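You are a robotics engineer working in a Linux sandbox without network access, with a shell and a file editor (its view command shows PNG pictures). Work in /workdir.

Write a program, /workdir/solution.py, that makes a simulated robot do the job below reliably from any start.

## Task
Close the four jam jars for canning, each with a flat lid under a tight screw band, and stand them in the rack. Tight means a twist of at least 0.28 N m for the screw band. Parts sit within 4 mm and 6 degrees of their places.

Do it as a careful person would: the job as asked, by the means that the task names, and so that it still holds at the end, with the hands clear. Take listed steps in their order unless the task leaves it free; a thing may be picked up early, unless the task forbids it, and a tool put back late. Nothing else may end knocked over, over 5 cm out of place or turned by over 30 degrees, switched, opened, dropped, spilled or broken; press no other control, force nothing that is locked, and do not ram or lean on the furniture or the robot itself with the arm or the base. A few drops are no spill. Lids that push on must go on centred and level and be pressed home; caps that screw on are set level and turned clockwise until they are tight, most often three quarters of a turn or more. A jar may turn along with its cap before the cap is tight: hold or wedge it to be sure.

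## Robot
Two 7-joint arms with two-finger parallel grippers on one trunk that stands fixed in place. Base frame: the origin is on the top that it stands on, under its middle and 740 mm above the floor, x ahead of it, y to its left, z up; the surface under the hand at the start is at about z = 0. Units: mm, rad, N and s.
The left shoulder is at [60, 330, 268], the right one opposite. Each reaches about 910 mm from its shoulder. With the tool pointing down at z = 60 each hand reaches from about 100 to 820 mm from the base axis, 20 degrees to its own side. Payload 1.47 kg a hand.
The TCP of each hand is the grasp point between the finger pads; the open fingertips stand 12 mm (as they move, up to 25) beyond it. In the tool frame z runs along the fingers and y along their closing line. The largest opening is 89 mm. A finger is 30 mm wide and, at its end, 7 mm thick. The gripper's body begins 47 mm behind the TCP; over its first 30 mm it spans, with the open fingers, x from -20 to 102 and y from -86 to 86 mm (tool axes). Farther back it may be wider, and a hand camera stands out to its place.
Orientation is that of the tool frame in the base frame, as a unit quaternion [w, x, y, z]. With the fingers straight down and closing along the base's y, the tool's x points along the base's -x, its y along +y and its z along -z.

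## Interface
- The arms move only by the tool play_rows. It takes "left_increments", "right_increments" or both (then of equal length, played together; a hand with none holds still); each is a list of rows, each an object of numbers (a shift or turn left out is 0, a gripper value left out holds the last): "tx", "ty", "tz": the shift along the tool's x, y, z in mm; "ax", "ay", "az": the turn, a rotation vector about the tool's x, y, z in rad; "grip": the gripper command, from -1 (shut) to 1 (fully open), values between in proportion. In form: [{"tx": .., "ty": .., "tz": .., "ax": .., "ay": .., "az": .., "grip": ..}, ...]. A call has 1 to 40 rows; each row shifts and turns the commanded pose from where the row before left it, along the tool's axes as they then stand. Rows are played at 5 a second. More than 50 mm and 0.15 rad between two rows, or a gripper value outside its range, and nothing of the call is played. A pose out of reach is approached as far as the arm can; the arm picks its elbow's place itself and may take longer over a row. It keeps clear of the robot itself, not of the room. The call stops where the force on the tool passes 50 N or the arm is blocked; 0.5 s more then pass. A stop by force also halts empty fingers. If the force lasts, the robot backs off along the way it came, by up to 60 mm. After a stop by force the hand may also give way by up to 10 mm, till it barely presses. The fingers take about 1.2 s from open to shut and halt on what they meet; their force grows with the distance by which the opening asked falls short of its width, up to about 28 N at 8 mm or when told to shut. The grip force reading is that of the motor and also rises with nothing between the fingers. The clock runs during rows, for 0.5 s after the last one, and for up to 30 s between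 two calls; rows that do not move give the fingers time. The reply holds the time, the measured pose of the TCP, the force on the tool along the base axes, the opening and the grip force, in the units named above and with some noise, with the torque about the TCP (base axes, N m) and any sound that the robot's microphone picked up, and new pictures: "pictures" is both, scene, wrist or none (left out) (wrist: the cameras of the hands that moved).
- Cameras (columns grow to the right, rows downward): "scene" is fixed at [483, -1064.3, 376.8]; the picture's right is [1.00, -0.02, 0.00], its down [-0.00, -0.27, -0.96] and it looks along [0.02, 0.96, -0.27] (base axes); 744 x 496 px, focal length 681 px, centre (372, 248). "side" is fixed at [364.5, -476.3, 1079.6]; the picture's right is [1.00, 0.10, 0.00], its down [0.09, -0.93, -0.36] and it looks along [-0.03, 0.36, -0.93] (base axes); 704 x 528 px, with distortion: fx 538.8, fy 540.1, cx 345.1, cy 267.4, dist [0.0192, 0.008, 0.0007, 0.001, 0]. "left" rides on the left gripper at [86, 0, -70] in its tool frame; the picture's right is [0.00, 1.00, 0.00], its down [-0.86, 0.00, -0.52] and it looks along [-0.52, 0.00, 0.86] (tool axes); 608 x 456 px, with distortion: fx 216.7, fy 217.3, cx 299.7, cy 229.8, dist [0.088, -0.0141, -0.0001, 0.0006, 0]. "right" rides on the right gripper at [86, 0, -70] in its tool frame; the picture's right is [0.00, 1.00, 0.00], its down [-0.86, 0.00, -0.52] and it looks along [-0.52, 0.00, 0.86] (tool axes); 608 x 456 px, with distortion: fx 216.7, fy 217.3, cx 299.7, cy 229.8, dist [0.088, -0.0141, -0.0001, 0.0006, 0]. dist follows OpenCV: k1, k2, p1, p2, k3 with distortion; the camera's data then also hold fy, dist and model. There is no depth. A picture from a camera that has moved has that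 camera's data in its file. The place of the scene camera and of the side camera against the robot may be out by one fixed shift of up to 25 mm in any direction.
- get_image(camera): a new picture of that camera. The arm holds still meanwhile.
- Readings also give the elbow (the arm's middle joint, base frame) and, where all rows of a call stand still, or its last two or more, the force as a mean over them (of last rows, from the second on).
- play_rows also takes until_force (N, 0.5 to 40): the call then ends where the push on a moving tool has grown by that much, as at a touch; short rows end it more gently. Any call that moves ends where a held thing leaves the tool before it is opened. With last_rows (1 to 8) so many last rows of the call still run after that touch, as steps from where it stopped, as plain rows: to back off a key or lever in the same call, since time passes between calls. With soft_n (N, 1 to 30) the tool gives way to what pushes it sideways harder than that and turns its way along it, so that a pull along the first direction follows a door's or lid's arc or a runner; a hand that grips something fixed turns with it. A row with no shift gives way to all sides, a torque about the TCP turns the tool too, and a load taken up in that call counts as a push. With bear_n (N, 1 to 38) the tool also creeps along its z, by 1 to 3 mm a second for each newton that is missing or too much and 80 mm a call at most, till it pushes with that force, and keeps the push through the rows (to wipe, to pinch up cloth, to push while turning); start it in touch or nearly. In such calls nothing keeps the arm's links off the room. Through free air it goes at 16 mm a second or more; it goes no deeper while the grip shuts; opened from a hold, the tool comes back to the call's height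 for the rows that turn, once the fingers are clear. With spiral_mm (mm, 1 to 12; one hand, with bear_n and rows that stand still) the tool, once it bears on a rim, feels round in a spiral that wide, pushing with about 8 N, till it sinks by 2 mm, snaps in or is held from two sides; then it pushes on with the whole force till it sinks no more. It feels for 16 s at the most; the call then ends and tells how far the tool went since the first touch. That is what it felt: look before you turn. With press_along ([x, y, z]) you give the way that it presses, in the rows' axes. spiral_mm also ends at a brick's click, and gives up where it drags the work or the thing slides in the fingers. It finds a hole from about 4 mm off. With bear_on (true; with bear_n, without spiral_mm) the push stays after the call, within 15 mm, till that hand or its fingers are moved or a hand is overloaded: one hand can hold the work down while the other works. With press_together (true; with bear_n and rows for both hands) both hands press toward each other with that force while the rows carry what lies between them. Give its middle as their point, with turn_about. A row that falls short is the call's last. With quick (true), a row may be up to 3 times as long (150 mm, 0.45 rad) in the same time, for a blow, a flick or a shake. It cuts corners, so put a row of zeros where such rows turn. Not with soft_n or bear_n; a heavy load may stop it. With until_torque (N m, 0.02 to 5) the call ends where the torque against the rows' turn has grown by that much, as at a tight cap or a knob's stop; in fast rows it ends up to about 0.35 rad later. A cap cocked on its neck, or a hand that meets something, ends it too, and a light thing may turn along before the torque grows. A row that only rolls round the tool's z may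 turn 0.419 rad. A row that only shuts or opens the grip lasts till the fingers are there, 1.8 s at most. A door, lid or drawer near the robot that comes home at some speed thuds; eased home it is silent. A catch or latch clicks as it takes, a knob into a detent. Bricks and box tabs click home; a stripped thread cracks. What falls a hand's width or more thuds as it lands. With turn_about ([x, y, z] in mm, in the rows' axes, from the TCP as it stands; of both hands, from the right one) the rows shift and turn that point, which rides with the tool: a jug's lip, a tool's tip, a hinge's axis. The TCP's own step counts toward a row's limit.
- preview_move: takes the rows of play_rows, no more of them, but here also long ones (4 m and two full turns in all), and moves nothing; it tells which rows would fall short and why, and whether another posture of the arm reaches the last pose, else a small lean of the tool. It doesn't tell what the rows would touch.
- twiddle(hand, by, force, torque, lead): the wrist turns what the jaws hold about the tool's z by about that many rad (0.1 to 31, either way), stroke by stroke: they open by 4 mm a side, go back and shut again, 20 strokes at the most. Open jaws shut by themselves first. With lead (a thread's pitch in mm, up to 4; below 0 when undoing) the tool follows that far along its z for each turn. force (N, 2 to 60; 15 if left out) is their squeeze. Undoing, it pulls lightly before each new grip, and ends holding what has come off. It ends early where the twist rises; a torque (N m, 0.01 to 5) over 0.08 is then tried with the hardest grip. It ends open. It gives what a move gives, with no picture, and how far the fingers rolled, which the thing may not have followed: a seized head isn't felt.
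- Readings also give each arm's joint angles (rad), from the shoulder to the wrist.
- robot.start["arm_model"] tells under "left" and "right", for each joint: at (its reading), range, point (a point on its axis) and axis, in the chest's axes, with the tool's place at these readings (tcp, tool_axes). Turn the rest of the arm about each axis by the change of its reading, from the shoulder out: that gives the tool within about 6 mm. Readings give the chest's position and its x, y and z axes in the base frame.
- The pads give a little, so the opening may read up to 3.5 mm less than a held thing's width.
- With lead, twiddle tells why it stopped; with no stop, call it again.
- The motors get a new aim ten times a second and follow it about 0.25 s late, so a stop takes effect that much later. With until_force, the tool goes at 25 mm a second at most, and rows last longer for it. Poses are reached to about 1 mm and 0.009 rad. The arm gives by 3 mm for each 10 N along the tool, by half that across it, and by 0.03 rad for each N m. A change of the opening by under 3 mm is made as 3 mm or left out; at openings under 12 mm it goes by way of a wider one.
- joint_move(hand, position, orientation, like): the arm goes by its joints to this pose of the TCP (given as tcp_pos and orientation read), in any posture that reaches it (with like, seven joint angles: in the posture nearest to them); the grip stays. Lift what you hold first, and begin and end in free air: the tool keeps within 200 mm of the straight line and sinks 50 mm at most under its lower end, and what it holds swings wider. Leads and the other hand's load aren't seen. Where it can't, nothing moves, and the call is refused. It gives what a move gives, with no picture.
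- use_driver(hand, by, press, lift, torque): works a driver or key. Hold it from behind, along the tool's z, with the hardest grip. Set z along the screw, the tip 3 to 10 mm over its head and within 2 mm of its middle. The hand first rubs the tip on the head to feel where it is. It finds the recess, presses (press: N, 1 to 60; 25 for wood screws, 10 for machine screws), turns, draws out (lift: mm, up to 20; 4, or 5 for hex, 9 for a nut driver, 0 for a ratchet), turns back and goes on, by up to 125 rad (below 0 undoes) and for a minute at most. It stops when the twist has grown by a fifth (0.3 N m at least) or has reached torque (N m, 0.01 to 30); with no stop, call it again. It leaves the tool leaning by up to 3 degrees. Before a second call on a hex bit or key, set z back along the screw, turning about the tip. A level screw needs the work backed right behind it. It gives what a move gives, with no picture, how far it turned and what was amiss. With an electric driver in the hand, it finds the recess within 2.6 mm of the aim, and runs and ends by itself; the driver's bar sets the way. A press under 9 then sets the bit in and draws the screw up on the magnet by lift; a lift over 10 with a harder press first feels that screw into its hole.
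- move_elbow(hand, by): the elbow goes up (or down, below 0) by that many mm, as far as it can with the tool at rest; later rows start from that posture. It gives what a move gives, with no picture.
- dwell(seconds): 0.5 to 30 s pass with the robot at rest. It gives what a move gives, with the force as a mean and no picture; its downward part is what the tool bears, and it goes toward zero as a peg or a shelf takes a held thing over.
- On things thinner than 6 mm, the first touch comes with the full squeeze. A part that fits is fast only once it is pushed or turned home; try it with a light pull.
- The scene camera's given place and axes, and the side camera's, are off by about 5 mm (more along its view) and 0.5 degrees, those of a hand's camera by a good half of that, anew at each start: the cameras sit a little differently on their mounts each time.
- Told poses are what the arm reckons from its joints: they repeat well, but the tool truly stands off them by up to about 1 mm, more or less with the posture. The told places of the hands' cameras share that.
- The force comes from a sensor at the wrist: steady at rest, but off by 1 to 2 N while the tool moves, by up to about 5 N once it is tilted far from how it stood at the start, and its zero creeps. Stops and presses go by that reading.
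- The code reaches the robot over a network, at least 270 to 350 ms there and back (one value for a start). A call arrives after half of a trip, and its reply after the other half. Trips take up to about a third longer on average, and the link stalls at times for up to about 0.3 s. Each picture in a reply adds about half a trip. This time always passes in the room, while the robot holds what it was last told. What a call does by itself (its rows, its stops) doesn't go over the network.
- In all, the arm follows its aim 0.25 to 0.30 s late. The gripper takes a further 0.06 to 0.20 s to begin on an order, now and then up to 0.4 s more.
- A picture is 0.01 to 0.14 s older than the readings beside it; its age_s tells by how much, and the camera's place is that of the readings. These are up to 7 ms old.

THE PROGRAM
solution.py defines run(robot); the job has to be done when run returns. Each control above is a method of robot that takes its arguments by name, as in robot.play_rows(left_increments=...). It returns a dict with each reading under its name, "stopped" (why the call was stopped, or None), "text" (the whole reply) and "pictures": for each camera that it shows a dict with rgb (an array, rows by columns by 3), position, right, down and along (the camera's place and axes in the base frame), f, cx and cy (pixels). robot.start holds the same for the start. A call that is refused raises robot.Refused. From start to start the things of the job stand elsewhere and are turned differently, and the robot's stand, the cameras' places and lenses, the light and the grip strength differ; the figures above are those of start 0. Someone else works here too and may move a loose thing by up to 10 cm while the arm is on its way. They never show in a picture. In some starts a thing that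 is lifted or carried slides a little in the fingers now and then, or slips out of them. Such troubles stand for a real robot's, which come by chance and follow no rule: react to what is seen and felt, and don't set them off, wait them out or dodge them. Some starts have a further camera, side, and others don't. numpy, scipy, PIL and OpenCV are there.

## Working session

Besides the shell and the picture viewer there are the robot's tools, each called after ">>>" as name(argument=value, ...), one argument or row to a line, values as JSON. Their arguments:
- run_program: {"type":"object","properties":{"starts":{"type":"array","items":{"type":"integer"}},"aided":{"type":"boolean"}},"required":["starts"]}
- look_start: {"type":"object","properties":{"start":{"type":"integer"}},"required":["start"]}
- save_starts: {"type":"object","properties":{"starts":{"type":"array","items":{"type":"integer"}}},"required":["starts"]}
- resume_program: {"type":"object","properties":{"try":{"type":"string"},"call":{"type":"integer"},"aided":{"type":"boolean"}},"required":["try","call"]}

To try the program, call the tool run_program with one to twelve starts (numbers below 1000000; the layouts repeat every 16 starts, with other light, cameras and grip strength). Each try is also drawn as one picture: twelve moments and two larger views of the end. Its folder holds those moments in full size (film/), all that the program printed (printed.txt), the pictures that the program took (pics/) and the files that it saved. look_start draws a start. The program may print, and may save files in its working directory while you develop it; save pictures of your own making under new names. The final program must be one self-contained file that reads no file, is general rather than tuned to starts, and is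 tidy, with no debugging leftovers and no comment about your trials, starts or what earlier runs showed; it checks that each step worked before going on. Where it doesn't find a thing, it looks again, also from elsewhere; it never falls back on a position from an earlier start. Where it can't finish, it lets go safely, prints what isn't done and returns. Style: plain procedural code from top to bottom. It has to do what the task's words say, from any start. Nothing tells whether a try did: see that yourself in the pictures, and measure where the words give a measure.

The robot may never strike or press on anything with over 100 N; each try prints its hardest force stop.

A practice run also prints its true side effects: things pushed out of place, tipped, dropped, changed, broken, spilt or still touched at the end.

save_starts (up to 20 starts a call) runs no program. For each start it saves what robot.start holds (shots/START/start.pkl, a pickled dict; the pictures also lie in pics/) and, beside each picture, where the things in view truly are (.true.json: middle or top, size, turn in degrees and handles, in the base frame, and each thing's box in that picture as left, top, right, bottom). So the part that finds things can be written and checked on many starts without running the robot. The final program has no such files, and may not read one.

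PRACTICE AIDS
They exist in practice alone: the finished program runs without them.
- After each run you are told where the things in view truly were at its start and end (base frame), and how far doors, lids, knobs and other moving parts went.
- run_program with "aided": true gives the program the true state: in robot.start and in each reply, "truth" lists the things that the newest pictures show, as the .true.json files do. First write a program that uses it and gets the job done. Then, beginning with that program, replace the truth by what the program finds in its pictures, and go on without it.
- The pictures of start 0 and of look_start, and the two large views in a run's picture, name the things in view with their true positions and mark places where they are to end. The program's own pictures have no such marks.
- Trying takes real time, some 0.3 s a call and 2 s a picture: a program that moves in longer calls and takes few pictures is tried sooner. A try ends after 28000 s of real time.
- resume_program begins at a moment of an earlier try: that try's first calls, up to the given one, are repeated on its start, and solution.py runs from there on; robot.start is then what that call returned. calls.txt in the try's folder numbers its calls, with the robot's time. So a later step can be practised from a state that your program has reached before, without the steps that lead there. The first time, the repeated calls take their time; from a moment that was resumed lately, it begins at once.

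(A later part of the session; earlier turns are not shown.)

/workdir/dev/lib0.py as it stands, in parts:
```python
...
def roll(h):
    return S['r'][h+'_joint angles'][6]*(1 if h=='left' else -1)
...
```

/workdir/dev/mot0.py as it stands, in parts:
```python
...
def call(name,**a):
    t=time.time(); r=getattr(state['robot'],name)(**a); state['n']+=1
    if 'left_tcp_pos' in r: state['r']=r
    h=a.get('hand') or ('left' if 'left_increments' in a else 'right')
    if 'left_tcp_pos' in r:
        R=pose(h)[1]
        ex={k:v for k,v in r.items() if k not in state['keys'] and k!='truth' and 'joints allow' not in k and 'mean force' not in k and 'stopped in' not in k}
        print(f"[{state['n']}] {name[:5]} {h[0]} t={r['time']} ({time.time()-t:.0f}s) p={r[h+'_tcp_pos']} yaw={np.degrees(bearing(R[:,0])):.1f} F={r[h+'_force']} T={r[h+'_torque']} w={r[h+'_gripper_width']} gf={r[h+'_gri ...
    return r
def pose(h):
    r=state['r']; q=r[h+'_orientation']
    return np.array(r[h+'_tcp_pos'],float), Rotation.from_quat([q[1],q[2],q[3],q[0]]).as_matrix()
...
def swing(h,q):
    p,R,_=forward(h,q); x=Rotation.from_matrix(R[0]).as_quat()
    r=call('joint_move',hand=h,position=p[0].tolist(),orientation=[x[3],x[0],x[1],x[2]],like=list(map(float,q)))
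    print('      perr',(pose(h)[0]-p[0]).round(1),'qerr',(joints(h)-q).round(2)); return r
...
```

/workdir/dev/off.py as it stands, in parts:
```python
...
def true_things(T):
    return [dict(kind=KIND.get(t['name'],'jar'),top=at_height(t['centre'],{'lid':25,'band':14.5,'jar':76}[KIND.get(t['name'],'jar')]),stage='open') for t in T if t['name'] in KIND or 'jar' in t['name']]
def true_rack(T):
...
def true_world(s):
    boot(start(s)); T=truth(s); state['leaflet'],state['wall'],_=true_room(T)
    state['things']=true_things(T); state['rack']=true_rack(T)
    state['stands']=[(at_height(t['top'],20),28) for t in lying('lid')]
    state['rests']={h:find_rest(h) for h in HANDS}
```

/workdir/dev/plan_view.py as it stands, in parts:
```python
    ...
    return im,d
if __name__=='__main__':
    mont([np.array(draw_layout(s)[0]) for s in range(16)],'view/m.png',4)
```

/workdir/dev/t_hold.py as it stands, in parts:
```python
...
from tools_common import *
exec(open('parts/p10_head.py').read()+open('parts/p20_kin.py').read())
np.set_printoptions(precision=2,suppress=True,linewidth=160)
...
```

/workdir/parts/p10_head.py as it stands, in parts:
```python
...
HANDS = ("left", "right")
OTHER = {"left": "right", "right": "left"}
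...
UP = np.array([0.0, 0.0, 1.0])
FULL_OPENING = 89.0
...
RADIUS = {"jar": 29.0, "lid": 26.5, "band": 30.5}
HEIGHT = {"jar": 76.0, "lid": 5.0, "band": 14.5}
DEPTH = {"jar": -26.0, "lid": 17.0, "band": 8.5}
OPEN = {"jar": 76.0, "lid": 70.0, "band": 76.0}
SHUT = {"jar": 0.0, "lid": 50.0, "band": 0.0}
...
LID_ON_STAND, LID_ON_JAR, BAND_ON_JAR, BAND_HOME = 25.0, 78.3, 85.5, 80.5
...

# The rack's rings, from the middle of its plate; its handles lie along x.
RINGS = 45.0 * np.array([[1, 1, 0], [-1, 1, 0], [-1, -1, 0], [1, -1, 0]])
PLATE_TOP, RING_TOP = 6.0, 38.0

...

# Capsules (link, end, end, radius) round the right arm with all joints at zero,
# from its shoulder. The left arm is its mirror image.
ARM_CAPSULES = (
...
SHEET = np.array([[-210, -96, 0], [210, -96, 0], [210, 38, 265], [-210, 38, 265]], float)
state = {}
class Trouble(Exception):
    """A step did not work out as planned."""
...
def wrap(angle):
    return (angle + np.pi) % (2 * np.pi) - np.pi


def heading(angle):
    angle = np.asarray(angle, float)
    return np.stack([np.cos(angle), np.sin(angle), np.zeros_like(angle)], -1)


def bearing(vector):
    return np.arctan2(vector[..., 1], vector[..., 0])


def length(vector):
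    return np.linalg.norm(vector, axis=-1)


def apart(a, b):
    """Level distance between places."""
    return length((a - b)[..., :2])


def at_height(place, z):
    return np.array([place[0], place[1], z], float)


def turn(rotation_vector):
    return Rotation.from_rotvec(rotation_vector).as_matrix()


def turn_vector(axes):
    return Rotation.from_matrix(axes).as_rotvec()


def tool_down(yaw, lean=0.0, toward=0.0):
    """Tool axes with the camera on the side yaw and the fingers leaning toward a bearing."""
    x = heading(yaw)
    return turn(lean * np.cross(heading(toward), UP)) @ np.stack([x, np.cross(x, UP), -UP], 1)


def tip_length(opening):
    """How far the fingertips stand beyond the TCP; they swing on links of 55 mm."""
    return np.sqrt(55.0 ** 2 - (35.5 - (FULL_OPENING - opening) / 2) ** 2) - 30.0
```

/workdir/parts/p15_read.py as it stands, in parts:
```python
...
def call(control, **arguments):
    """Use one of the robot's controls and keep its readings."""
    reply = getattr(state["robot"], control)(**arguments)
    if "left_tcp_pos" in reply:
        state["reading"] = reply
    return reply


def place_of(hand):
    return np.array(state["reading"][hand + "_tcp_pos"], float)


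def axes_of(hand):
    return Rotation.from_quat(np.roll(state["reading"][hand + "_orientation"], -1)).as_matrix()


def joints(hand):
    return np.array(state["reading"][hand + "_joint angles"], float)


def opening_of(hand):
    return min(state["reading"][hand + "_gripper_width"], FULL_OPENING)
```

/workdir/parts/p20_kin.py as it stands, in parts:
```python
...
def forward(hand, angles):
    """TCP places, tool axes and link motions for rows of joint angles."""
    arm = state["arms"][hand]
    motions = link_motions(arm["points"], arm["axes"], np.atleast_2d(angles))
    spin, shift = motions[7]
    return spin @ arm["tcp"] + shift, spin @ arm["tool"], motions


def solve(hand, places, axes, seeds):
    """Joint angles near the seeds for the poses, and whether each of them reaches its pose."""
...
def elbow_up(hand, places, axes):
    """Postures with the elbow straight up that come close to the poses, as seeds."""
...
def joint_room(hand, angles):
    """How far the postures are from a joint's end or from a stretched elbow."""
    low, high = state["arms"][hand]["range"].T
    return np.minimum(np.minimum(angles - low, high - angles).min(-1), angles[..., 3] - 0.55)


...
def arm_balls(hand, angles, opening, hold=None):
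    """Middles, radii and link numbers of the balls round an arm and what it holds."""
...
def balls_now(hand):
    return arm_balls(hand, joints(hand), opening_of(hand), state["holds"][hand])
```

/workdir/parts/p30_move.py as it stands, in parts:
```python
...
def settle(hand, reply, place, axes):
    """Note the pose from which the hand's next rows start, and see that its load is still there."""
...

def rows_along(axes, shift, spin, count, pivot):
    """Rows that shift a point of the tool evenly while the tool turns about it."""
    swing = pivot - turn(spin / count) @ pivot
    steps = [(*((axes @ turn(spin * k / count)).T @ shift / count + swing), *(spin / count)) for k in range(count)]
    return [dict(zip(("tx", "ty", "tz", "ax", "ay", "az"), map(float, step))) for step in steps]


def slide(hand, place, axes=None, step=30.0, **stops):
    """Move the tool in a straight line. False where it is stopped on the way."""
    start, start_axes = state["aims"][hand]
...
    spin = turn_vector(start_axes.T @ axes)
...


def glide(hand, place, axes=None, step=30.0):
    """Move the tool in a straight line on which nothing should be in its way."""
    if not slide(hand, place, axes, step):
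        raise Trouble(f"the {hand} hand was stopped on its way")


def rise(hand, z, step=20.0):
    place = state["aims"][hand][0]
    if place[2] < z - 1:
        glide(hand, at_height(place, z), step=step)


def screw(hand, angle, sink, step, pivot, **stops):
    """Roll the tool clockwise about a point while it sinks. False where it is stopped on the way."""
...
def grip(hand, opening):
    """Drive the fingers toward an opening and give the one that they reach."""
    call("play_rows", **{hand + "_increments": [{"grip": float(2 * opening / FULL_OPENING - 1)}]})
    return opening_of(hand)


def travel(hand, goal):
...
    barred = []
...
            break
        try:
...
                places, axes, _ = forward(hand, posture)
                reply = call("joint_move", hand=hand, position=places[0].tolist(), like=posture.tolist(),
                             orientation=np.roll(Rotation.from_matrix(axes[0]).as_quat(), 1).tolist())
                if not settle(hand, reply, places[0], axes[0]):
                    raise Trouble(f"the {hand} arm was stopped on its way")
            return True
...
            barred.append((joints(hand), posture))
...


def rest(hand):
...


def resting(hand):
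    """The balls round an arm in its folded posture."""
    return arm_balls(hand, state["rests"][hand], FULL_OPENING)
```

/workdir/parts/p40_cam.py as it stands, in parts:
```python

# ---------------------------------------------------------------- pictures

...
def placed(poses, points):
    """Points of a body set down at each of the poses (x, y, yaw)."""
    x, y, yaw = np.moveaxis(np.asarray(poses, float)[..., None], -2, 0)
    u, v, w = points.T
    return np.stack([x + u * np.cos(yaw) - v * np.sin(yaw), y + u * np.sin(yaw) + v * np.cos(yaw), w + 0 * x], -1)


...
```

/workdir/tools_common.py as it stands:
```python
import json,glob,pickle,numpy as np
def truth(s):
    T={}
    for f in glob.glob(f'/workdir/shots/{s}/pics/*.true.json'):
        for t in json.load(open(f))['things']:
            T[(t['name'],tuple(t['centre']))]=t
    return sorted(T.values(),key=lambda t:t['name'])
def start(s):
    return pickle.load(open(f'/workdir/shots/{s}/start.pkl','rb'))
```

```bash
cd /workdir; cat > parts/p25_clear.py <<'EOF'

# ---------------------------------------------------------------- keeping clear

def lying(kind=None):
    """The known things, of one kind or of all, that are in neither hand."""
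    return [thing for thing in state["things"] if kind in (None, thing["kind"])
            and not any(hold and hold["thing"] is thing for hold in state["holds"].values())]


def seen_from(pose, points):
    """Coordinates of points in the axes of a body that stands at (x, y, yaw)."""
    offset = points - at_height(pose, 0)
    return offset @ heading(pose[2]), offset @ heading(pose[2] + np.pi / 2), offset[..., 2]


def beyond(*gaps):
    return np.sqrt(sum(np.maximum(gap, 0) ** 2 for gap in gaps))


def clutter_gap(points, visited=None):
    """Distance of points from all that stands on the table, but for the thing at the visited place."""
    x, y, z = seen_from(state["leaflet"], points)
    slope = (SHEET[3] - SHEET[0]) / length(SHEET[3] - SHEET[0])
    in_front = slope[1] * z - slope[2] * (y - SHEET[0, 1])
    gaps = [beyond(np.abs(x) - SHEET[1, 0], np.max([in_front, np.abs(y) + SHEET[0, 1], z - SHEET[2, 2]], 0)) - 12]
    if state["rack"] is not None:
        x, y, z = seen_from(state["rack"], points)
        gaps += [beyond(np.abs(x) - 80, np.abs(y) - 80, z - RING_TOP), beyond(np.abs(x) - 115, np.abs(y) - 33, z - 53)]
    drums = [(thing["top"], RADIUS[thing["kind"]]) for thing in lying()] + state["stands"]
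    gaps += [beyond(apart(points, top) - radius, points[..., 2] - top[2])
             for top, radius in drums if visited is None or apart(top, visited) > 20]
    return np.min(gaps, 0)


def ball_gap(middles, radii, other_middles, other_radii):
    """For each posture, the least distance between its balls and a fixed set of balls."""
    gaps = cdist(middles.reshape(-1, 3), other_middles.reshape(-1, 3)).reshape(*middles.shape[:2], -1, len(other_radii))
    return ((gaps - other_radii).min((2, 3)) - radii).min(1)


def clearances(hand, angles, opening, hold, other, visited=None):
    """For each posture, its room toward the things, wall, table, own links, post, other arm and joint ends."""
    middles, radii, links = arm_balls(hand, angles, opening, hold)
    outer, inner = links >= 6, links <= 3
    own = length(middles[:, outer, None] - middles[:, None, inner]) - radii[outer, None] - radii[inner]
    middles, radii, links = middles[:, links > 0], radii[links > 0], links[links > 0]
    margins = np.where(links < 7, 4.0, 0.0)
    lifted = (radii > 10) | (visited is None)
    normal, distance = state["wall"]
    return np.stack([(clutter_gap(middles, visited) - radii - margins).min(1),
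                     (distance - middles @ normal - radii - 3 * (4 - margins)).min(1),
                     (middles[..., 2] - radii)[:, lifted].min(1),
                     own.min((1, 2)) - 5,
                     ball_gap(middles, radii + 2 * margins, state["post"][:, 1:4], state["post"][:, 4]),
                     ball_gap(middles, radii + 3 * margins, *other[:2]) - 3,
                     150 * (joint_room(hand, angles) - 0.04)], 1)


def crowding(rooms):
    return 60 * np.exp(-rooms.clip(-20) / 10).sum(-1)


def ways_through(hand, stages, other, visited=None):
    """Clear ways through stages (places, axes, opening, hold) that each offer the same choices.

    A way is a choice with the arm's posture at each stage. The best way comes first.
    """
    places, axes = stages[0][:2]
    swivels = np.repeat([0.0, 0.6, -0.6], len(places))
    choices = np.tile(np.arange(len(places)), 3)
    seeds = elbow_up(hand, places, axes)[choices] + swivels[:, None] * [-0.6, 0, 1, 0, -0.4, 0, 0]
    postures, rooms = seeds[:, None], np.full((len(choices), 1), np.inf)
    keep = length(places - 247 * axes[:, :, 2] - state["arms"][hand]["shoulder"])[choices] < 740
    for places, axes, opening, hold in stages:
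        choices, postures, rooms = choices[keep], postures[keep], rooms[keep]
        if not len(choices):
            return []
        angles, keep = solve(hand, places[choices], axes[choices], postures[:, -1])
        postures = np.concatenate([postures, angles[:, None]], 1)
        rooms = np.minimum(rooms, clearances(hand, angles, opening, hold, other, visited))
        keep &= rooms.min(1) > 0
    first = postures[:, 1]
    costs = (crowding(rooms) + 4 * np.abs(postures[:, 1:, 2]).max(1) + np.abs(first[:, 6])
             + 2 * np.abs(first - joints(hand)).max(1))
    return [{"choice": choices[k], "postures": postures[k, 1:], "room": rooms[k].min(), "cost": costs[k]}
            for k in np.argsort(costs) if keep[k]]


def upright(hand, places, rolls):
    """Postures with the tool straight down and the camera turned by rolls from outward, and which are in reach."""
    yaws = bearing(places - state["arms"][hand]["shoulder"]) + rolls
    axes = np.array([tool_down(yaw) for yaw in yaws])
    return solve(hand, places, axes, elbow_up(hand, places, axes))


def waypoints(hand, ends):
    """Postures above the two ends of a route and spread over the table."""
    places, axes, _ = forward(hand, ends)
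    shifts = np.array([(x, y, z) for x, y in ((0, 0), (80, 0), (-80, 0), (0, 80), (0, -80)) for z in (50, 130, 230)])
    near, reached = solve(hand, (places[:, None] + shifts).reshape(-1, 3), axes.repeat(len(shifts), 0),
                          ends.repeat(len(shifts), 0))
    fan = np.array([at_height(state["arms"][hand]["shoulder"] + radius * heading(angle), z)
                    for radius in (280, 400, 530) for angle in np.arange(-1.6, 1.7, 0.4) for z in (240, 400)])
    wide, wide_reached = upright(hand, fan, 0.0)
    wide[:, 6] = np.resize([*ends[:, 6], ends[:, 6].mean(), 0, ends[:, 6].mean()], len(wide))
    return np.vstack([near[reached], wide[wide_reached]])


def leg_is_clear(hand, ends, other):
    """Whether a joint move keeps its distance, stays near the straight line and carries a jar upright."""
    hold = state["holds"][hand]
    count = int(length((ends[1] - ends[0]) * [30, 30, 20, 20, 12, 12, 6])) + 4
    angles = np.linspace(*ends, count)
    places, axes, _ = forward(hand, angles)
    if (length(places - np.linspace(places[0], places[-1], count)).max() > 170
            or places[:, 2].min() < places[[0, -1], 2].min() - 35
            or hold and hold["thing"]["kind"] == "jar" and (axes[:, 2] @ axes[0, 2]).min() < 0.99):
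        return False
    rooms = clearances(hand, angles, opening_of(hand), hold, other)
    return (rooms > np.minimum(12, np.minimum(rooms[0], rooms[-1]) - 2)).all()


def find_route(hand, goal, barred):
    """Postures that lead to the goal by clear joint moves, leaving out legs that were refused."""
    other = balls_now(OTHER[hand])
    ends = np.array([joints(hand), goal])
    between = waypoints(hand, ends)
    rooms = clearances(hand, between, opening_of(hand), state["holds"][hand], other)
    nodes = np.vstack([ends, between[rooms.min(1) > 14]])
    scaled = nodes * [1, 1, 1, 1, 0.6, 0.6, 0.3]
    costs = cdist(scaled, scaled) + 0.5
    for a, b in barred:
        costs[np.ix_(length(nodes - a) < 0.3, length(nodes - b) < 0.3)] = np.inf
    tested = set()
    while len(tested) < 600:
        before = dijkstra(costs, indices=0, return_predecessors=True)[1]
        route = [1]
        while route[0] > 0:
            route.insert(0, before[route[0]])
        if route[0] < 0:
            break
        legs = set(zip(route, route[1:])) - tested
        if not legs:
            return nodes[route[1:]]
        tested |= legs
        for a, b in legs:
            if not leg_is_clear(hand, nodes[[a, b]], other):
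                costs[a, b] = np.inf
    raise Trouble(f"the {hand} arm has no clear way")


def find_rest(hand):
    """A folded posture in which the arm is out of the other's way."""
    shoulder = state["arms"][hand]["shoulder"]
    places = np.array([at_height(shoulder + radius * heading(angle), z) for radius in (230, 280)
                       for angle in np.arange(-1.4, 1.5, 0.1) for z in (340, 420)])
    angles, reached = upright(hand, places, 0.0)
    base = state["arms"][OTHER[hand]]["balls"][:1]
    rooms = clearances(hand, angles, FULL_OPENING, None, (base[:, 1:4], base[:, 4]))
    merit = 0.2 * places[:, 2] - 0.1 * places[:, 0] - np.abs(places[:, 1] - 1.45 * shoulder[1]) - 2 * crowding(rooms)
    return angles[np.where(reached, merit, -np.inf).argmax()]

EOF
cat > parts/p60_handle.py <<'EOF'

# ---------------------------------------------------------------- taking and putting

def handle(thing):
    """The kind of part by which a thing is held: a closed jar hangs from its band."""
    return "band" if thing.get("stage", 0) >= BANDED else thing["kind"]


def new_hold(thing, lean):
    """How a thing sits in fingers that lean over it: offset is the middle of its top in tool axes."""
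    kind, (ahead, _, up) = handle(thing), tool_down(0.0, lean)
    tip = tip_length(2 * RADIUS[kind])
    overlap = tip - DEPTH[kind] - {"jar": 27, "lid": 0, "band": 15}[kind] * abs(np.sin(lean))
    return {"thing": thing, "lean": lean, "offset": tip * UP + overlap * up - 10 * np.sin(lean) * ahead}


def ways_to(hand, purpose, hold, top):
    """Ways to take, put or screw on a thing so that its top is at a place. Each begins with a look."""
    yaws = bearing(top - state["arms"][hand]["shoulder"]) + np.linspace(-2.9, 2.9, 25)
    axes = np.array([tool_down(yaw, hold["lean"], yaw) for yaw in yaws])
    low = top - axes @ hold["offset"]
    kind, is_jar = handle(hold["thing"]), hold["thing"]["kind"] == "jar"
    high = low * [1, 1, 0] + HOVER[hold["thing"]["kind"]] * UP
    wide, narrow = OPEN[kind], 2 * RADIUS[kind]
    stages = [(high, axes, wide, hold), ((high + 2 * low) / 3, axes, wide, None), (low, axes, wide, None)]
    if purpose != "take":
        stages.insert(0, (high - (80 if is_jar else 50) * heading(yaws), axes, narrow, hold))
    if purpose == "screw":
        stages += [(low - 4 * UP, axes @ turn(angle * UP), narrow, None) for angle in np.linspace(0, STROKE, 13)[1:]]
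        stages.append((low * [1, 1, 0] + HOVER["jar"] * UP, stages[-1][1], narrow, None))
    return ways_through(hand, stages, resting(OTHER[hand]), top)


def good_way(hand, purpose, hold, top):
    ways = ways_to(hand, purpose, hold, top)
    return bool(ways) and ways[0]["room"] > 4


def best_lean(hand, thing):
    """The least lean with which a hand can take a thing, or None."""
    for lean in (0.0, 0.2, -0.2, 0.4, -0.4, 0.6, 0.8):
        if good_way(hand, "take", new_hold(thing, lean), thing["top"]):
            return lean
    return None


def can_screw(hand, place):
    return good_way(hand, "screw", new_hold({"kind": "band"}, 0.0), at_height(place, BAND_ON_JAR))


def rows_in_reach(hand, postures):
    """Whether the robot itself sees a way through these postures' poses from where the hand is."""
    places, axes, _ = forward(hand, postures)
    rows = [rows_along(axes[k], places[k + 1] - places[k], turn_vector(axes[k].T @ axes[k + 1]), 1, np.zeros(3))[0]
            for k in range(len(places) - 1)]
    return "fall short" not in call("preview_move", **{hand + "_increments": rows})["text"]


def enter(hand, ways):
    """Go to the beginning of the best of the ways that the robot accepts."""
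    failed = []
    for way in ways:
        if len(failed) < 5 and all(length(way["postures"][0] - posture) > 0.5 for posture in failed):
            if travel(hand, way["postures"][0]) and rows_in_reach(hand, way["postures"]):
                return way
            failed.append(way["postures"][0])
    raise Trouble(f"the {hand} hand cannot get at the place")


def approach(hand, purpose, hold, target, top_of):
    """Go and look at a target till the plan fits what is seen. Gives where the held thing's top belongs."""
    rest(OTHER[hand])
    for _ in range(4):
        enter(hand, ways_to(hand, purpose, hold, top_of()))
        if look(hand, target):
            return top_of()
    raise Trouble("things keep moving")


def weight(hand):
    return -call("dwell", seconds=0.5)[hand + "_mean force"][2]


def take(hand, thing, lean):
    """Pick a thing up."""
    kind, hold = handle(thing), new_hold(thing, lean)
    if abs(opening_of(hand) - OPEN[kind]) > 3:
        grip(hand, OPEN[kind])
    low = approach(hand, "take", hold, thing, lambda: thing["top"]) - state["aims"][hand][1] @ hold["offset"]
    tare = weight(hand) if thing["kind"] == "jar" else 0
    if not (slide(hand, low + 35 * UP, until_force=6) and slide(hand, low, step=4, until_force=6)):
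        if place_of(hand)[2] > low[2] + 2.5:
            raise Trouble(f"the fingers met something above the {thing['kind']}")
        glide(hand, place_of(hand) + 0.7 * UP)
    hold["width"] = grip(hand, SHUT[kind])
    if not -3.5 < hold["width"] - 2 * RADIUS[kind] < 2:
        raise Trouble(f"the fingers missed the {thing['kind']}")
    hold["offset"] = (thing["top"] - place_of(hand)) @ axes_of(hand) * [1, 0, 1]
    state["holds"][hand] = hold
    if thing.get("stage", 0) >= BANDED:
        lift_by_band(hand, thing, tare)
    else:
        rise(hand, HOVER[thing["kind"]])


def lower(hand, top, force=3.5):
    """Let the held thing down at its place till it touches. Gives how much too high it then stands."""
    low = top - state["aims"][hand][1] @ state["holds"][hand]["offset"]
    glide(hand, at_height(low, place_of(hand)[2]), step=15)
    if slide(hand, low + 9 * UP, step=5, until_force=5):
        drift = (place_of(hand) - low) * [1, 1, 0]
        slide(hand, low - drift / 2 - 6 * UP, step=1.5, until_force=force)
    return place_of(hand)[2] - low[2]


def let_go(hand):
    """Open the fingers and lift them clear."""
    hold = state["holds"][hand]
    hold["thing"]["top"] = place_of(hand) + axes_of(hand) @ hold["offset"]
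    state["holds"][hand] = None
    grip(hand, OPEN[handle(hold["thing"])])
    rise(hand, max(HOVER["lid"], hold["thing"]["top"][2] + 75))


def seat(hand, target, top_of, purpose, leeway):
    """Lower the held thing into its place, looking anew each time that it stops too high."""
    for _ in range(3):
        top = approach(hand, purpose, state["holds"][hand], target, top_of)
        if abs(lower(hand, top)) < leeway:
            return
        rise(hand, HOVER[state["holds"][hand]["thing"]["kind"]])
    raise Trouble(f"the {state['holds'][hand]['thing']['kind']} does not go down into its place")


def free_spots():
    """Roomy places on the table, which reaches at least as far as what stands on it; the handiest first."""
    shoulders = [state["arms"][hand]["shoulder"] for hand in HANDS]
    feet = np.vstack([shoulders, placed(state["leaflet"], SHEET[:2]), state["footprints"]])
    spots = np.array(list(itertools.product(range(0, 800, 15), range(-600, 601, 15), [0.0])))
    spots = spots[Delaunay(feet[:, :2]).find_simplex(spots[:, :2]) >= 0]
    gaps = np.minimum(clutter_gap(spots), length(spots) - 130)
    reaches = np.array([apart(spots, shoulder) for shoulder in shoulders])
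    merits = (np.minimum(gaps, 80) + 0.3 * np.minimum(clutter_gap(spots + 170 * UP), 130)
              - 0.5 * (reaches - 620).clip(0).sum(0) - (300 - reaches).clip(0).sum(0))
    chosen = []
    for k in np.argsort(-merits):
        if gaps[k] > 45 and len(chosen) < 8 and all(apart(spots[k], spot) > 55 for spot in chosen):
            chosen.append(spots[k])
    return chosen


def set_aside(hand):
    """Put the held thing down where, if possible, both hands can work on it."""
    hold = state["holds"][hand]
    thing = hold["thing"]
    height = JAR_TOPS[thing["stage"]] if thing["kind"] == "jar" else HEIGHT[thing["kind"]]
    best, most = None, -1
    for spot in free_spots():
        top = at_height(spot, height)
        if most < 3 and good_way(hand, "put", hold, top):
            able = [can_screw(h, top) if handle(thing) == "jar" else good_way(h, "take", new_hold(thing, 0.0), top)
                    for h in (hand, OTHER[hand])]
            if able[0] + 2 * able[1] > most:
                best, most = top, able[0] + 2 * able[1]
    if best is None:
        raise Trouble(f"there is no room to put the {thing['kind']} down")
    approach(hand, "put", hold, None, lambda: best)
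    if clutter_gap(at_height(best, 0)) < 38 or abs(lower(hand, best)) > 5:
        raise Trouble(f"the place for the {thing['kind']} is not free")
    let_go(hand)
    thing.update(top=at_height(thing["top"], height), shifts=thing["shifts"] + 1)

EOF
cat > parts/p70_job.py <<'EOF'

# ---------------------------------------------------------------- closing a jar

def new_thing(kind, top, **more):
    thing = {"kind": kind, "top": top, "fails": 0, "shifts": 0, **more}
    state["things"].append(thing)
    return thing


def forget(thing):
    state["things"] = [known for known in state["things"] if known is not thing]


def put_lid(hand, jar):
    """Lay the held lid on the jar's mouth and see that it lies there."""
    lid = state["holds"][hand]["thing"]
    seat(hand, jar, lambda: at_height(jar["top"], LID_ON_JAR), "put", 2.2)
    let_go(hand)
    forget(lid)
    jar.update(stage=LIDDED, top=at_height(jar["top"], LID_ON_JAR))
    look(hand, jar)


def run_band_down(hand, jar):
    """Set the held band on the jar, turn it into the thread under a light push and lift the jar by it."""
    hold, tare = state["holds"][hand], weight(hand)
    seat(hand, jar, lambda: at_height(jar["top"], BAND_ON_JAR), "screw", 2.5)
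    forget(hold["thing"])
    hold["thing"] = jar
    jar.update(stage=BANDED, top=at_height(jar["top"], JAR_TOPS[BANDED]))
    glide(hand, place_of(hand) - 2 * UP)
    screw(hand, STROKE, 0.8 * PITCH * STROKE / (2 * np.pi), 0.2, hold["offset"], until_torque=0.2)
    lift_by_band(hand, jar, tare)


def lift_by_band(hand, jar, tare):
    """Lift the band; the weight tells whether its thread has taken the jar along."""
    start = place_of(hand)
    glide(hand, start + 8 * UP, step=3)
    if weight(hand) - tare < JAR_WEIGHT / 2:
        state["holds"][hand]["thing"] = new_thing("band", jar["top"])
        jar.update(stage=LIDDED, top=at_height(jar["top"], LID_ON_JAR))
        raise Trouble("the band has not taken the thread")
    rise(hand, HOVER["jar"])


def plan_meeting(hand):
    """Ways for a hand to turn the band of its jar in free air, and for the other to hold the glass."""
    holder, hold = OTHER[hand], state["holds"][hand]
    tops = np.array(list(itertools.product(range(240, 561, 80), range(-240, 241, 80), (240.0, 290.0))))
    costs = (np.abs(apart(tops, state["arms"][hand]["shoulder"]) - 500) + 2 * tops[:, 2]
             + np.abs(apart(tops, state["arms"][holder]["shoulder"]) - 450) - 3 * np.minimum(clutter_gap(tops), 150))
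    for top in tops[np.argsort(costs)]:
        yaws = bearing(top - state["arms"][hand]["shoulder"]) + np.linspace(2.0, 2.9, 4)
        axes = np.array([tool_down(yaw) for yaw in yaws])
        places = top - axes @ hold["offset"]
        turning = ways_through(hand, [(places, axes @ turn(angle * UP), OPEN["band"], hold)
                                      for angle in np.linspace(0, STROKE, 13)], resting(holder))
        if not turning:
            continue
        sides = bearing(top - state["arms"][holder]["shoulder"]) + np.linspace(-2.6, 2.6, 21)
        axes = np.array([tool_down(side + np.pi, 1.4, side) for side in sides])
        places = top - HOLD_BELOW * UP - 8 * heading(sides)
        holding = ways_through(holder, [(places - back * axes[:, :, 2], axes, FULL_OPENING, None) for back in (75, 35, 0)],
                               arm_balls(hand, turning[0]["postures"], OPEN["band"]))
        if holding and min(holding[0]["room"], turning[0]["room"]) > 4:
            return turning[:1], holding
    raise Trouble("the hands have no room to meet")


def twist_of(hand):
    """The torque with which the band resists being turned clockwise, as a mean over a few readings."""
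    return np.mean([call("dwell", seconds=0.5)[hand + "_torque"][2] for _ in range(2)])


def twist_home(hand):
    """Turn the band of a jar that is held fast till it is tight. Gives the greatest twist that it bore."""
    hold, zero, greatest = state["holds"][hand], state["twist_zero"], 0.0
    for _ in range(4):
        first, turned = axes_of(hand), 0.0
        for part in (2.2, 2.2):
            free = screw(hand, part, PITCH * part / (2 * np.pi), 0.055, hold["offset"], until_torque=0.13)
            turned += wrap(bearing(first[:, 0]) - bearing(axes_of(hand)[:, 0]) - turned)
            if not free:
                break
        for _ in range(0 if free else 12):
            twist = twist_of(hand) - zero
            greatest = max(greatest, twist)
            if greatest > 1.4 * TIGHT or twist < greatest - 0.08:
                break
            screw(hand, 0.02, 0.0, 0.01, hold["offset"])
            turned += 0.02
        if greatest > 1.15 * TIGHT:
            break
        state["holds"][hand] = None
        grip(hand, OPEN["band"])
        screw(hand, -turned, 0.0, 0.3, hold["offset"])
        hold["width"] = grip(hand, SHUT["band"])
        state["holds"][hand] = hold
    return greatest


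def tighten(hand):
    """Give the glass to the other hand to hold, and twist the band tight."""
    holder, hold = OTHER[hand], state["holds"][hand]
    turning, holding = plan_meeting(hand)
    rest(holder)
    enter(hand, turning)
    look(hand, None)
    state["twist_zero"] = twist_of(hand)
    if opening_of(holder) < FULL_OPENING - 3:
        grip(holder, FULL_OPENING)
    enter(holder, holding)
    outside, axes = state["aims"][holder]
    glass = place_of(hand) + axes_of(hand) @ hold["offset"] - HOLD_BELOW * UP
    try:
        if not slide(holder, glass - 8 * heading(bearing(axes[:, 2])), step=5, until_force=6):
            raise Trouble("the holding hand met the jar too early")
        if abs(grip(holder, SHUT["jar"]) - 2 * RADIUS["jar"]) > 3.5:
            raise Trouble("the holding hand missed the jar")
        twist = twist_home(hand)
    finally:
        grip(holder, FULL_OPENING)
        slide(holder, outside, axes, step=15)
    if twist < 1.05 * TIGHT:
        raise Trouble(f"the band bore only {twist:.2f} N m")
    hold["thing"]["stage"] = TIGHTENED


def ring_top(ring):
    return placed(state["rack"], RINGS)[ring] + JAR_TOPS[RACKED] * UP


def free_ring(hand, hold):
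    """An empty ring that the hand reaches, as far from the other arm as can be, or None."""
    rings = [k for k in range(len(RINGS)) if all(apart(ring_top(k), thing["top"]) > 45 for thing in lying())]
    rings.sort(key=lambda k: -apart(ring_top(k), state["arms"][OTHER[hand]]["shoulder"]))
    return next((k for k in rings if good_way(hand, "put", hold, ring_top(k))), None)


def stow(hand, ring):
    """Stand the held jar in a ring of the rack and see that it stands there."""
    jar = state["holds"][hand]["thing"]
    seat(hand, "rack", lambda: ring_top(ring), "put", 4.0)
    let_go(hand)
    jar.update(stage=RACKED, top=ring_top(ring))
    look(hand, jar)


# ---------------------------------------------------------------- the job

def use_load(hand):
    """Do the next step with what the hand holds; where it cannot, put that down for the other."""
    hold = state["holds"][hand]
    thing = hold["thing"]
    jars = sorted(lying("jar"), key=lambda jar: (jar["fails"], jar is not state["jar"]))
    for jar in jars:
        state["busy"] = jar
        if thing["kind"] == "lid" and jar["stage"] == BARE and good_way(hand, "put", hold, jar["top"]):
            return put_lid(hand, jar)
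        if thing["kind"] == "band" and jar["stage"] == LIDDED and not hold["lean"] and can_screw(hand, jar["top"]):
            return run_band_down(hand, jar)
    state["busy"] = thing
    if thing.get("stage") == BANDED and not hold["lean"]:
        return tighten(hand)
    ring = free_ring(hand, hold) if thing.get("stage") == TIGHTENED else None
    return set_aside(hand) if ring is None else stow(hand, ring)


def takers(thing):
    """The hands that can take a thing, each with the lean that it needs."""
    leans = {hand: best_lean(hand, thing) for hand in HANDS}
    return {hand: lean for hand, lean in leans.items() if lean is not None}


def take_next():
    """Pick up the next part for a jar, or else what has to be moved so that part and jar come together."""
    jars = [jar for jar in lying("jar") if jar["stage"] != RACKED]
    first = min((jar["fails"] // 2, -jar["stage"]) for jar in jars)
    jars = [(jar, [hand for hand in HANDS if can_screw(hand, jar["top"])])
            for jar in jars if (jar["fails"] // 2, -jar["stage"]) == first]
    jar, workers = min(jars, key=lambda entry: (entry[0] is not state["jar"], len(entry[1])))
    state["jar"] = state["busy"] = jar
    options = []
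    if jar["stage"] < BANDED:
        kind = "lid" if jar["stage"] == BARE else "band"
        if not lying(kind):
            raise Trouble(f"no {kind} is to be seen")
        for part in lying(kind) if workers else []:
            leans = takers(part)
            for hand, lean in leans.items():
                direct = (good_way(hand, "put", new_hold(part, lean), jar["top"]) if kind == "lid"
                          else hand in workers and not lean)
                if direct or kind == "band":
                    cost = (0 if direct else 3 + 2 * part["shifts"]) + 0.5 * (leans.get(OTHER[hand]) == 0)
                    options.append((cost + 2 * part["fails"], hand, part, lean))
    if not options or min(option[0] for option in options) > 4:
        for hand, lean in takers(jar).items():
            stuck = jar["stage"] >= BANDED and free_ring(hand, new_hold(jar, lean)) is None
            options.append((4 + 3 * jar["shifts"] + 2 * stuck, hand, jar, lean))
    if not options:
        raise Trouble("neither hand can get at a jar")
    _, hand, thing, lean = min(options, key=lambda option: option[0] + 2 * abs(option[3]) + abs(
        apart(option[2]["top"], state["arms"][option[1]]["shoulder"]) - 450) / 1000)
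    state["busy"] = thing
    take(hand, thing, lean)

EOF
python - <<'EOF'
s=open('parts/p10_head.py').read()
s=s.replace('''PITCH = 4.7
TIGHT = 0.28
''','''PITCH, TIGHT, JAR_WEIGHT = 4.7, 0.28, 2.3
# The TCP's height when a thing is carried, the longest turn in one go, and
# how far below its top the second hand holds a jar.
HOVER = {"jar": 200.0, "lid": 135.0, "band": 135.0}
STROKE = 4.8
HOLD_BELOW = 48.5
''')
s=s.replace('''PLATE_TOP, RING_TOP = 6.0, 38.0
''','''PLATE_TOP, RING_TOP = 6.0, 38.0

# How far a jar has come, and the height of its top then.
BARE, LIDDED, BANDED, TIGHTENED, RACKED = range(5)
JAR_TOPS = (HEIGHT["jar"], LID_ON_JAR, BAND_HOME + 2, BAND_HOME, BAND_HOME + PLATE_TOP)
''')
open('parts/p10_head.py','w').write(s)
s=open('parts/p30_move.py').read()
a=s.index('def rows_to'); b=s.index('def rows_along')
s=s[:a]+s[b:]
s=s.replace('''    axes = state["aims"][hand][1] if axes is None else axes
    reply = call("play_rows", **{hand + "_increments": rows_to(hand, place, axes, step, np.zeros(3))}, **stops)
    return settle(hand, reply, place, axes)
''','''    start, start_axes = state["aims"][hand]
    axes = start_axes if axes is None else axes
    spin = turn_vector(start_axes.T @ axes)
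    count = min(int(max(length(place - start) / step, length(spin) / 0.12)) + 1, 40)
    rows = rows_along(start_axes, place - start, spin, count, np.zeros(3))
    return settle(hand, call("play_rows", **{hand + "_increments": rows}, **stops), place, axes)
''')
a=s.index('def travel'); b=s.index('def resting')
s=s[:a]+'''def travel(hand, goal):
    """Take the arm to a posture by joint moves that keep clear of everything. False where there is no way."""
    barred = []
    while len(barred) < 4:
        route = find_route(hand, goal, barred)
        if route is None:
            break
        try:
            for posture in route:
                places, axes, _ = forward(hand, posture)
                reply = call("joint_move", hand=hand, position=places[0].tolist(), like=posture.tolist(),
                             orientation=np.roll(Rotation.from_matrix(axes[0]).as_quat(), 1).tolist())
                if not settle(hand, reply, places[0], axes[0]):
                    raise Trouble(f"the {hand} arm was stopped on its way")
            return True
        except state["robot"].Refused:
            barred.append((joints(hand), posture))
    return False


def rest(hand):
    if np.abs(joints(hand) - state["rests"][hand]).max() > 0.15 and not travel(hand, state["rests"][hand]):
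        raise Trouble(f"the {hand} arm cannot get out of the way")


'''+s[b:]
open('parts/p30_move.py','w').write(s)
s=open('parts/p25_clear.py').read()
s=s.replace('''    raise Trouble(f"the {hand} arm has no clear way")
''','''    return None
''').replace('''leaving out legs that were refused."""''','''leaving out legs that were refused, or None."""''')
open('parts/p25_clear.py','w').write(s)
EOF
```

```text
(no output)
```

```bash
cd /workdir; ls parts; cat > dev/fake.py <<'EOF'
"""kinematic dry run of the planner with perfect knowledge"""
import off; from off import *
class Fake:
    class Refused(Exception): pass
    def __init__(s,d): s.r={k:v for k,v in d.items() if k!='pictures'}; s.r['stopped']=None; s.n=0; s.tw=0; s.minroom=99; s.log=[]
    def set(s,h,q):
        p,R,_=forward(h,q); s.r=dict(s.r); s.r[h+'_joint angles']=np.ravel(q); s.r[h+'_tcp_pos']=p[0]; s.r[h+'_orientation']=np.roll(Rotation.from_matrix(R[0]).as_quat(),1)
    def joint_move(s,hand,like,**k): s.set(hand,np.array(like)); s.r['stopped']=None; s.n+=1; return s.r
    def preview_move(s,**k): return {'text':'ok'}
    def dwell(s,**k):
        for h in HANDS:
            H=state['holds'][h]; s.r[h+'_mean force']=[0,0,-2.3 if H and H['thing']['kind']=='jar' else 0]; s.r[h+'_torque']=[0,0,s.tw]
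        return s.r
    def play_rows(s,until_force=None,until_torque=None,**k):
        h='left' if 'left_increments' in k else 'right'; rows=k[h+'_increments']; s.r['stopped']=None
        if 'grip' in rows[0]:
            w=(rows[0]['grip']+1)*44.5
            s.r[h+'_gripper_width']=w if w>60 else 53.2 if w>1 else 59.; s.tw=0
            return s.r
        p,R=state['aims'][h]; q=joints(h)
        if until_force==3.5: rows=rows[:7]; s.r['stopped']='force'
        if until_torque==0.13: s.tw=.45; s.r['stopped']='torque'
        for r in rows:
            p=p+R@[r['tx'],r['ty'],r['tz']]; R=R@turn([r['ax'],r['ay'],r['az']]); q,ok=solve(h,p[None],R[None],q)
        s.set(h,q[0]); return s.r
off.look=lambda hand,target:True
LOG=[]
def spy(name,f):
    g=getattr(off,name)
    def w(*a):
        LOG.append(f(*a)); return g(*a)
    setattr(off,name,w)
xy=lambda t:'%d,%d'%tuple(t['top'][:2])
spy('take',lambda h,t,l:f"{h[0].upper()}:{t['kind']}({xy(t)}){'@%.1f'%l if l else ''}")
spy('put_lid',lambda h,j:f'>({xy(j)})'); spy('run_band_down',lambda h,j:'>screw'); spy('tighten',lambda h:'>T'); spy('stow',lambda h,r:'>rack\n   '); spy('set_aside',lambda h:'>ASIDE')
def dry(s,edit=None,quiet=False):
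    true_world(s); n,o=state['wall']; state['wall']=(n,o+10)
    if edit: edit()
    state['rests']={h:find_rest(h) for h in HANDS}
    F=Fake(start(s)); state.update(robot=F,aims={},jar=None,busy=None,footprints=np.array([t['top'] for t in lying()]))
    for h in HANDS: F.set(h,state['rests'][h])
    state['reading']=F.r; LOG.clear(); t=time.time(); err=''
    try:
        for k in range(45):
            held=[h for h in HANDS if state['holds'][h]]
            if held: off.use_load(held[0])
            elif all(j['stage']==RACKED for j in lying('jar')): break
            else: off.take_next()
        else: err='LOOP'
    except Trouble as e: err='TROUBLE '+str(e)
    if err or not quiet: print(s,err,f'{time.time()-t:.0f}s moves {F.n}\n   ',' '.join(LOG),flush=True)
    return err
if __name__=='__main__':
    for s in map(int,sys.argv[1:]): dry(s)
EOF
sed -i "s/,stage='open') for t/,fails=0,shifts=0,**({'stage':0} if 'jar' in t['name'] else {})) for t/" dev/off.py
export OMP_NUM_THREADS=1; (timeout 500 python dev/fake.py 0 1 2 3 4 5 6 7 > /tmp/o1 2>&1 &  timeout 500 python dev/fake.py 8 9 10 11 12 13 14 15 > /tmp/o2 2>&1; wait); cat /tmp/o1 /tmp/o2
```

```text
p10_head.py
p15_read.py
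p20_kin.py
p25_clear.py
p30_move.py
p40_cam.py
p45_room.py
p60_handle.py
p70_job.py
0  24s moves 72
    R:lid(525,-381) >(619,-222) R:band(595,-415) >screw >T >rack
    R:lid(592,-313) >(283,-345) L:band(186,-224)@0.2 >ASIDE R:band(255,-105) >screw >T >rack
    R:lid(182,98) >(252,3) R:band(815,-259)@0.2 >ASIDE L:band(254,-105) >screw >T >rack
    R:lid(115,30) >(308,97) R:band(72,197)@0.4 >ASIDE L:band(224,-30) >screw >T >rack
   
1 TROUBLE the left hand cannot get at the place 22s moves 29
    L:lid(690,48) >(611,171) L:band(221,-19) >screw >T >rack
    R:lid(110,48) >(226,-135) R:band(-2,206)@-0.4 >ASIDE R:band(464,-90) >screw >T >rack
    R:lid(690,-48) >(354,-151) R:band(800,-108)@0.4 >ASIDE R:band(209,0) >screw >T
2  23s moves 65
    R:jar(167,222)@-0.4 >ASIDE L:lid(525,381) >(344,-150) L:band(627,494) >screw >T >rack
    L:lid(592,313) >(750,346) L:band(401,200) >screw >T >rack
    L:lid(182,-98) >(447,329) L:band(240,-176) >screw >T >rack
    L:lid(115,-30) >(285,284) R:band(1,-213)@0.4 >ASIDE R:band(344,-179) >screw >T >rack
   
3  29s moves 62
    R:lid(525,-451) >(301,-372) R:band(464,-521) >screw >T >rack
    R:lid(592,-383) >(-57,-145) R:band(613,-527) >screw >T >rack
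    R:lid(182,27) >(483,-346) R:band(71,176)@0.4 >ASIDE R:band(269,-75) >screw >T >rack
    L:lid(115,-41) >(217,112) R:band(141,-219)@0.4 >ASIDE L:band(239,-90) >screw >T >rack
   
4 TROUBLE the left hand cannot get at the place 15s moves 21
    R:jar(94,-192)@0.4 >ASIDE R:lid(110,48) >(359,-210) L:band(246,-204) >screw >T >rack
    L:lid(690,48) >(210,68) R:band(17,-96) >screw >T
5  25s moves 64
    R:jar(80,121)@0.2 >ASIDE R:lid(525,-381) >(269,59) R:band(607,-499) >screw >T >rack
    R:lid(592,-313) >(274,163) R:band(708,-342) >screw >T >rack
    R:lid(182,98) >(447,-54) R:band(360,26) >screw >T >rack
    R:lid(115,30) >(484,-216) R:band(249,326)@0.2 >ASIDE R:band(300,120) >screw >T >rack
   
6  23s moves 74
    R:jar(-95,-195)@0.2 >ASIDE L:lid(522,242) >(480,75) L:band(484,407) >screw >T >rack
    L:lid(454,310) >(688,380) L:band(595,144) >screw >T >rack
    R:lid(44,-100) >(196,-115) L:band(236,-306)@0.2 >ASIDE L:band(479,120) >screw >T >rack
    L:lid(112,-168)@0.2 >(372,257) L:band(145,-229)@0.6 >ASIDE L:band(480,104) >screw >T >rack
   
7  15s moves 47
    R:lid(525,-451) >(572,-272) R:band(674,-422) >screw >T >rack
    R:lid(592,-383) >(279,-339) R:band(678,-562) >screw >T >rack
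    R:lid(182,27) >(449,-362) R:band(95,180)@0.4 >ASIDE R:band(329,44) >screw >T >rack
    L:lid(115,-41) >(236,136) R:band(147,-247)@0.6 >ASIDE R:band(359,44) >screw >T >rack
   
8  22s moves 70
    L:jar(186,-186) >ASIDE R:lid(525,-381) >(239,-14) R:band(596,-455) >screw >T >rack
    R:lid(592,-313) >(433,-352) R:band(724,-319) >screw >T >rack
    R:lid(182,98) >(285,82) L:band(150,-72) >screw >T >rack
    R:lid(115,30) >(284,-278) R:band(102,183)@0.4 >ASIDE L:band(224,-30) >screw >T >rack
   
9  17s moves 55
    L:lid(560,416) >(325,315) L:band(562,517) >screw >T >rack
    L:lid(628,348) >(413,519) L:band(699,299) >screw >T >rack
    L:lid(218,-62) >(376,-12) R:band(223,115) >screw >T >rack
    R:lid(150,6) >(266,11) L:band(82,-120)@0.2 >ASIDE L:band(330,-105) >screw >T >rack
   
10  17s moves 48
    L:lid(524,451) >(434,284) L:band(439,514) >screw >T >rack
    L:lid(592,383) >(511,224) L:band(632,482) >screw >T >rack
    L:lid(182,-27) >(310,-41) L:band(215,-250) >screw >T >rack
    R:lid(115,41) >(308,307) L:band(23,-165)@0.2 >ASIDE L:band(269,-89) >screw >T >rack
   
11  22s moves 76
    L:jar(59,86) >ASIDE R:lid(525,-381) >(209,-44) R:band(601,-528) >screw >T >rack
    R:lid(592,-313) >(607,-175) R:band(709,-399) >screw >T >rack
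    R:lid(182,98) >(712,-250) L:band(143,-175)@0.2 >ASIDE R:band(299,60) >screw >T >rack
    R:lid(115,30) >(261,-253) L:band(4,154)@0.2 >ASIDE L:band(209,-59) >screw >T >rack
   
12 TROUBLE the right hand cannot get at the place 7s moves 5
    L:lid(525,381) >(506,247) L:band(436,438) >screw >T
13  27s moves 63
    L:jar(141,212)@0.4 >ASIDE L:lid(525,381) >(194,60) L:band(582,550) >screw >T >rack
    L:lid(592,313) >(500,211) L:band(682,256) >screw >T >rack
    L:lid(182,-98) >(399,324) L:band(21,-124)@0.2 >ASIDE L:band(194,59) >screw >T >rack
    L:lid(115,-30) >(235,-36) L:band(211,-237)@0.2 >ASIDE R:band(195,59) >screw >T >rack
   
14  21s moves 68
    L:lid(525,380) >(527,231) L:band(285,-82) >screw >T >rack
    L:lid(593,313) >(575,465) L:band(316,319) >screw >T >rack
    L:lid(182,-98) >(146,66) L:band(795,344)@0.2 >ASIDE L:band(315,-120) >screw >T >rack
    L:lid(115,-30) >(254,218) R:band(-4,-199)@0.4 >ASIDE L:band(314,-135) >screw >T >rack
   
15 TROUBLE the right hand cannot get at the place 10s moves 9
    L:lid(110,-48) >(179,-133) L:band(-11,-119)@0.2 >ASIDE L:band(224,15) >screw >T
```

```bash
cd /workdir; cat > /tmp/a.py <<'EOF'
import sys; sys.path.insert(0,'/workdir/dev')
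from fake import *
for s in (12,15,4):
    dry(s,quiet=True)
    h=[h for h in HANDS if state['holds'][h]][0]; g=OTHER[h]
    turning,holding=plan_meeting(h)
    print('top',place_of(h),joints(h),'holder',place_of(g),joints(g))
    for w in holding[:6]:
        q=w['postures'][0]; A=np.linspace(joints(g),q,30); C=clearances(g,A,89,None,balls_now(h)); P=forward(g,A)[0]
        print(q,forward(g,q)[0][0].round(),round(w['room']),C.min(0).round(),C[-1].round(),length(P-np.linspace(P[0],P[-1],30)).max().round(),P[:,2].min().round())
EOF
OMP_NUM_THREADS=1 python /tmp/a.py
```

```text
12 TROUBLE the right hand cannot get at the place 6s moves 5
    L:lid(525,381) >(506,247) L:band(436,438) >screw >T
top [320.    -0.02 248.51] [ 0.9  -0.18  0.    2.17 -0.    1.15  2.3 ] holder [  98.99 -556.75  420.  ] [-1.4  -0.76 -0.    2.11  0.    1.79 -0.  ]
[ 1.34  0.34  0.37  2.14 -1.12  1.83 -0.54] [244.  32. 204.] 10 [-33. -60. 107. 192.  28. -89. 147.] [ 49. 284. 107. 254.  28.  43. 147.] 248.0 204.0
[ 1.79  0.32 -0.12  2.15 -1.04  1.71 -0.6 ] [244.  32. 204.] 10 [-33. -65. 107. 196.  24. -94. 145.] [ 49. 287. 107. 254.  24.  43. 145.] 251.0 204.0
[ 2.28  0.39 -0.65  2.17 -0.94  1.57 -0.67] [244.  32. 204.] 10 [-33. -74. 107. 200.  14. -84. 110.] [ 49. 291. 107. 253.  14.  43. 110.] 255.0 204.0
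[ 2.5   0.47 -0.6   2.86  1.51 -1.14 -3.01] [244. -31. 204.] 0 [ -50. -122.   56.  100.   43.  -29.    0.] [ 83. 282. 107. 100.  51.  44.   0.] 394.0 97.0
[-0.69  0.47  0.6   2.86 -1.51 -1.14  3.01] [308. -81. 204.] 0 [ -26. -205.   56.   65.  116.   45.    0.] [  5.  54. 107.  65. 208.  51.   0.] 427.0 97.0
15 TROUBLE the right hand cannot get at the place 7s moves 9
    L:lid(110,-48) >(179,-133) L:band(-11,-119)@0.2 >ASIDE L:band(224,15) >screw >T
top [400.     0.   248.51] [ 0.77  0.   -0.    1.98  0.    1.16  2.3 ] holder [ 288.75 -353.06  420.  ] [-0.1  -0.76  0.    2.11  0.    1.79 -0.  ]
[ 1.14  0.23  0.38  2.31 -1.35  1.62 -0.58] [321.  22. 204.] 10 [ 51.   5. 107. 193.  69. -27. 121.] [ 51.  84. 107. 260.  69.  43. 121.] 126.0 204.0
[ 1.61  0.21 -0.12  2.32 -1.3   1.52 -0.6 ] [321.  22. 204.] 10 [ 51. -13. 107. 196.  68. -29. 120.] [ 51.  85. 107. 271.  68.  43. 120.] 122.0 204.0
[ 1.19  0.45  0.32  1.99 -1.21  1.82 -0.61] [329.  41. 204.] 10 [ 51.   7. 107. 200. 118. -72. 151.] [ 51.  84. 107. 271. 118.  41. 169.] 119.0 204.0
[ 1.62  0.43 -0.17  2.01 -1.09  1.66 -0.67] [329.  41. 204.] 10 [ 51.  -8. 107. 202. 103. -70. 151.] [ 51.  84. 107. 281. 103.  41. 167.] 115.0 204.0
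[ 1.18  0.67  0.3   1.63 -1.11  2.02 -0.64] [342.  58. 204.] 10 [ 51.   9. 107. 202. 156. -92. 151.] [ 51.  84. 107. 231. 156.  27. 157.] 119.0 204.0
[ 1.45  0.9  -0.19  1.24 -0.82  2.06 -0.81] [359.  71. 204.] 10 [ 51.   2. 107. 202.  94. -91.  97.] [ 51.  87. 107. 214.  94.  41.  97.] 128.0 204.0
4 TROUBLE the left hand cannot get at the place 13s moves 21
    R:jar(94,-192)@0.4 >ASIDE R:lid(110,48) >(359,-210) L:band(246,-204) >screw >T >rack
    L:lid(690,48) >(210,68) R:band(17,-96) >screw >T
top [400.    0.  248.5] [ 0.77  0.    0.    1.98  0.    1.16 -2.3 ] holder [288.75 352.96 420.  ] [-0.1  -0.76 -0.    2.11 -0.    1.79 -0.  ]
[ 1.14  0.23  0.38  2.31 -1.35  1.62 -0.58] [321. -22. 204.] 10 [ 59.   5. 107. 193.  69. -58. 121.] [ 82.  84. 107. 260.  69.  46. 121.] 126.0 204.0
[ 1.61  0.21 -0.12  2.32 -1.3   1.52 -0.6 ] [321. -22. 204.] 10 [ 47. -13. 107. 196.  68. -59. 120.] [ 82.  85. 107. 271.  68.  46. 120.] 122.0 204.0
[ 1.19  0.45  0.32  1.99 -1.21  1.82 -0.61] [329. -41. 204.] 10 [ 67.   7. 107. 200. 118. -72. 151.] [ 79.  84. 107. 271. 118.  42. 169.] 119.0 204.0
[ 1.45  0.9  -0.19  1.24 -0.82  2.06 -0.81] [359. -71. 204.] 10 [ 71.   2. 107. 202.  94. -91.  97.] [ 71.  87. 107. 214.  94.  41.  97.] 128.0 204.0
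[ 1.18  0.67  0.3   1.63 -1.11  2.02 -0.64] [342. -58. 204.] 10 [ 68.   9. 107. 202. 156. -92. 151.] [ 68.  84. 107. 231. 156.  27. 157.] 119.0 204.0
[ 1.18  0.91  0.26  1.21 -1.05  2.22 -0.7 ] [359. -71. 204.] 10 [ 71.  11. 107. 187. 141. -87.  93.] [ 71.  84. 107. 187. 141.  24.  93.] 128.0 204.0
```

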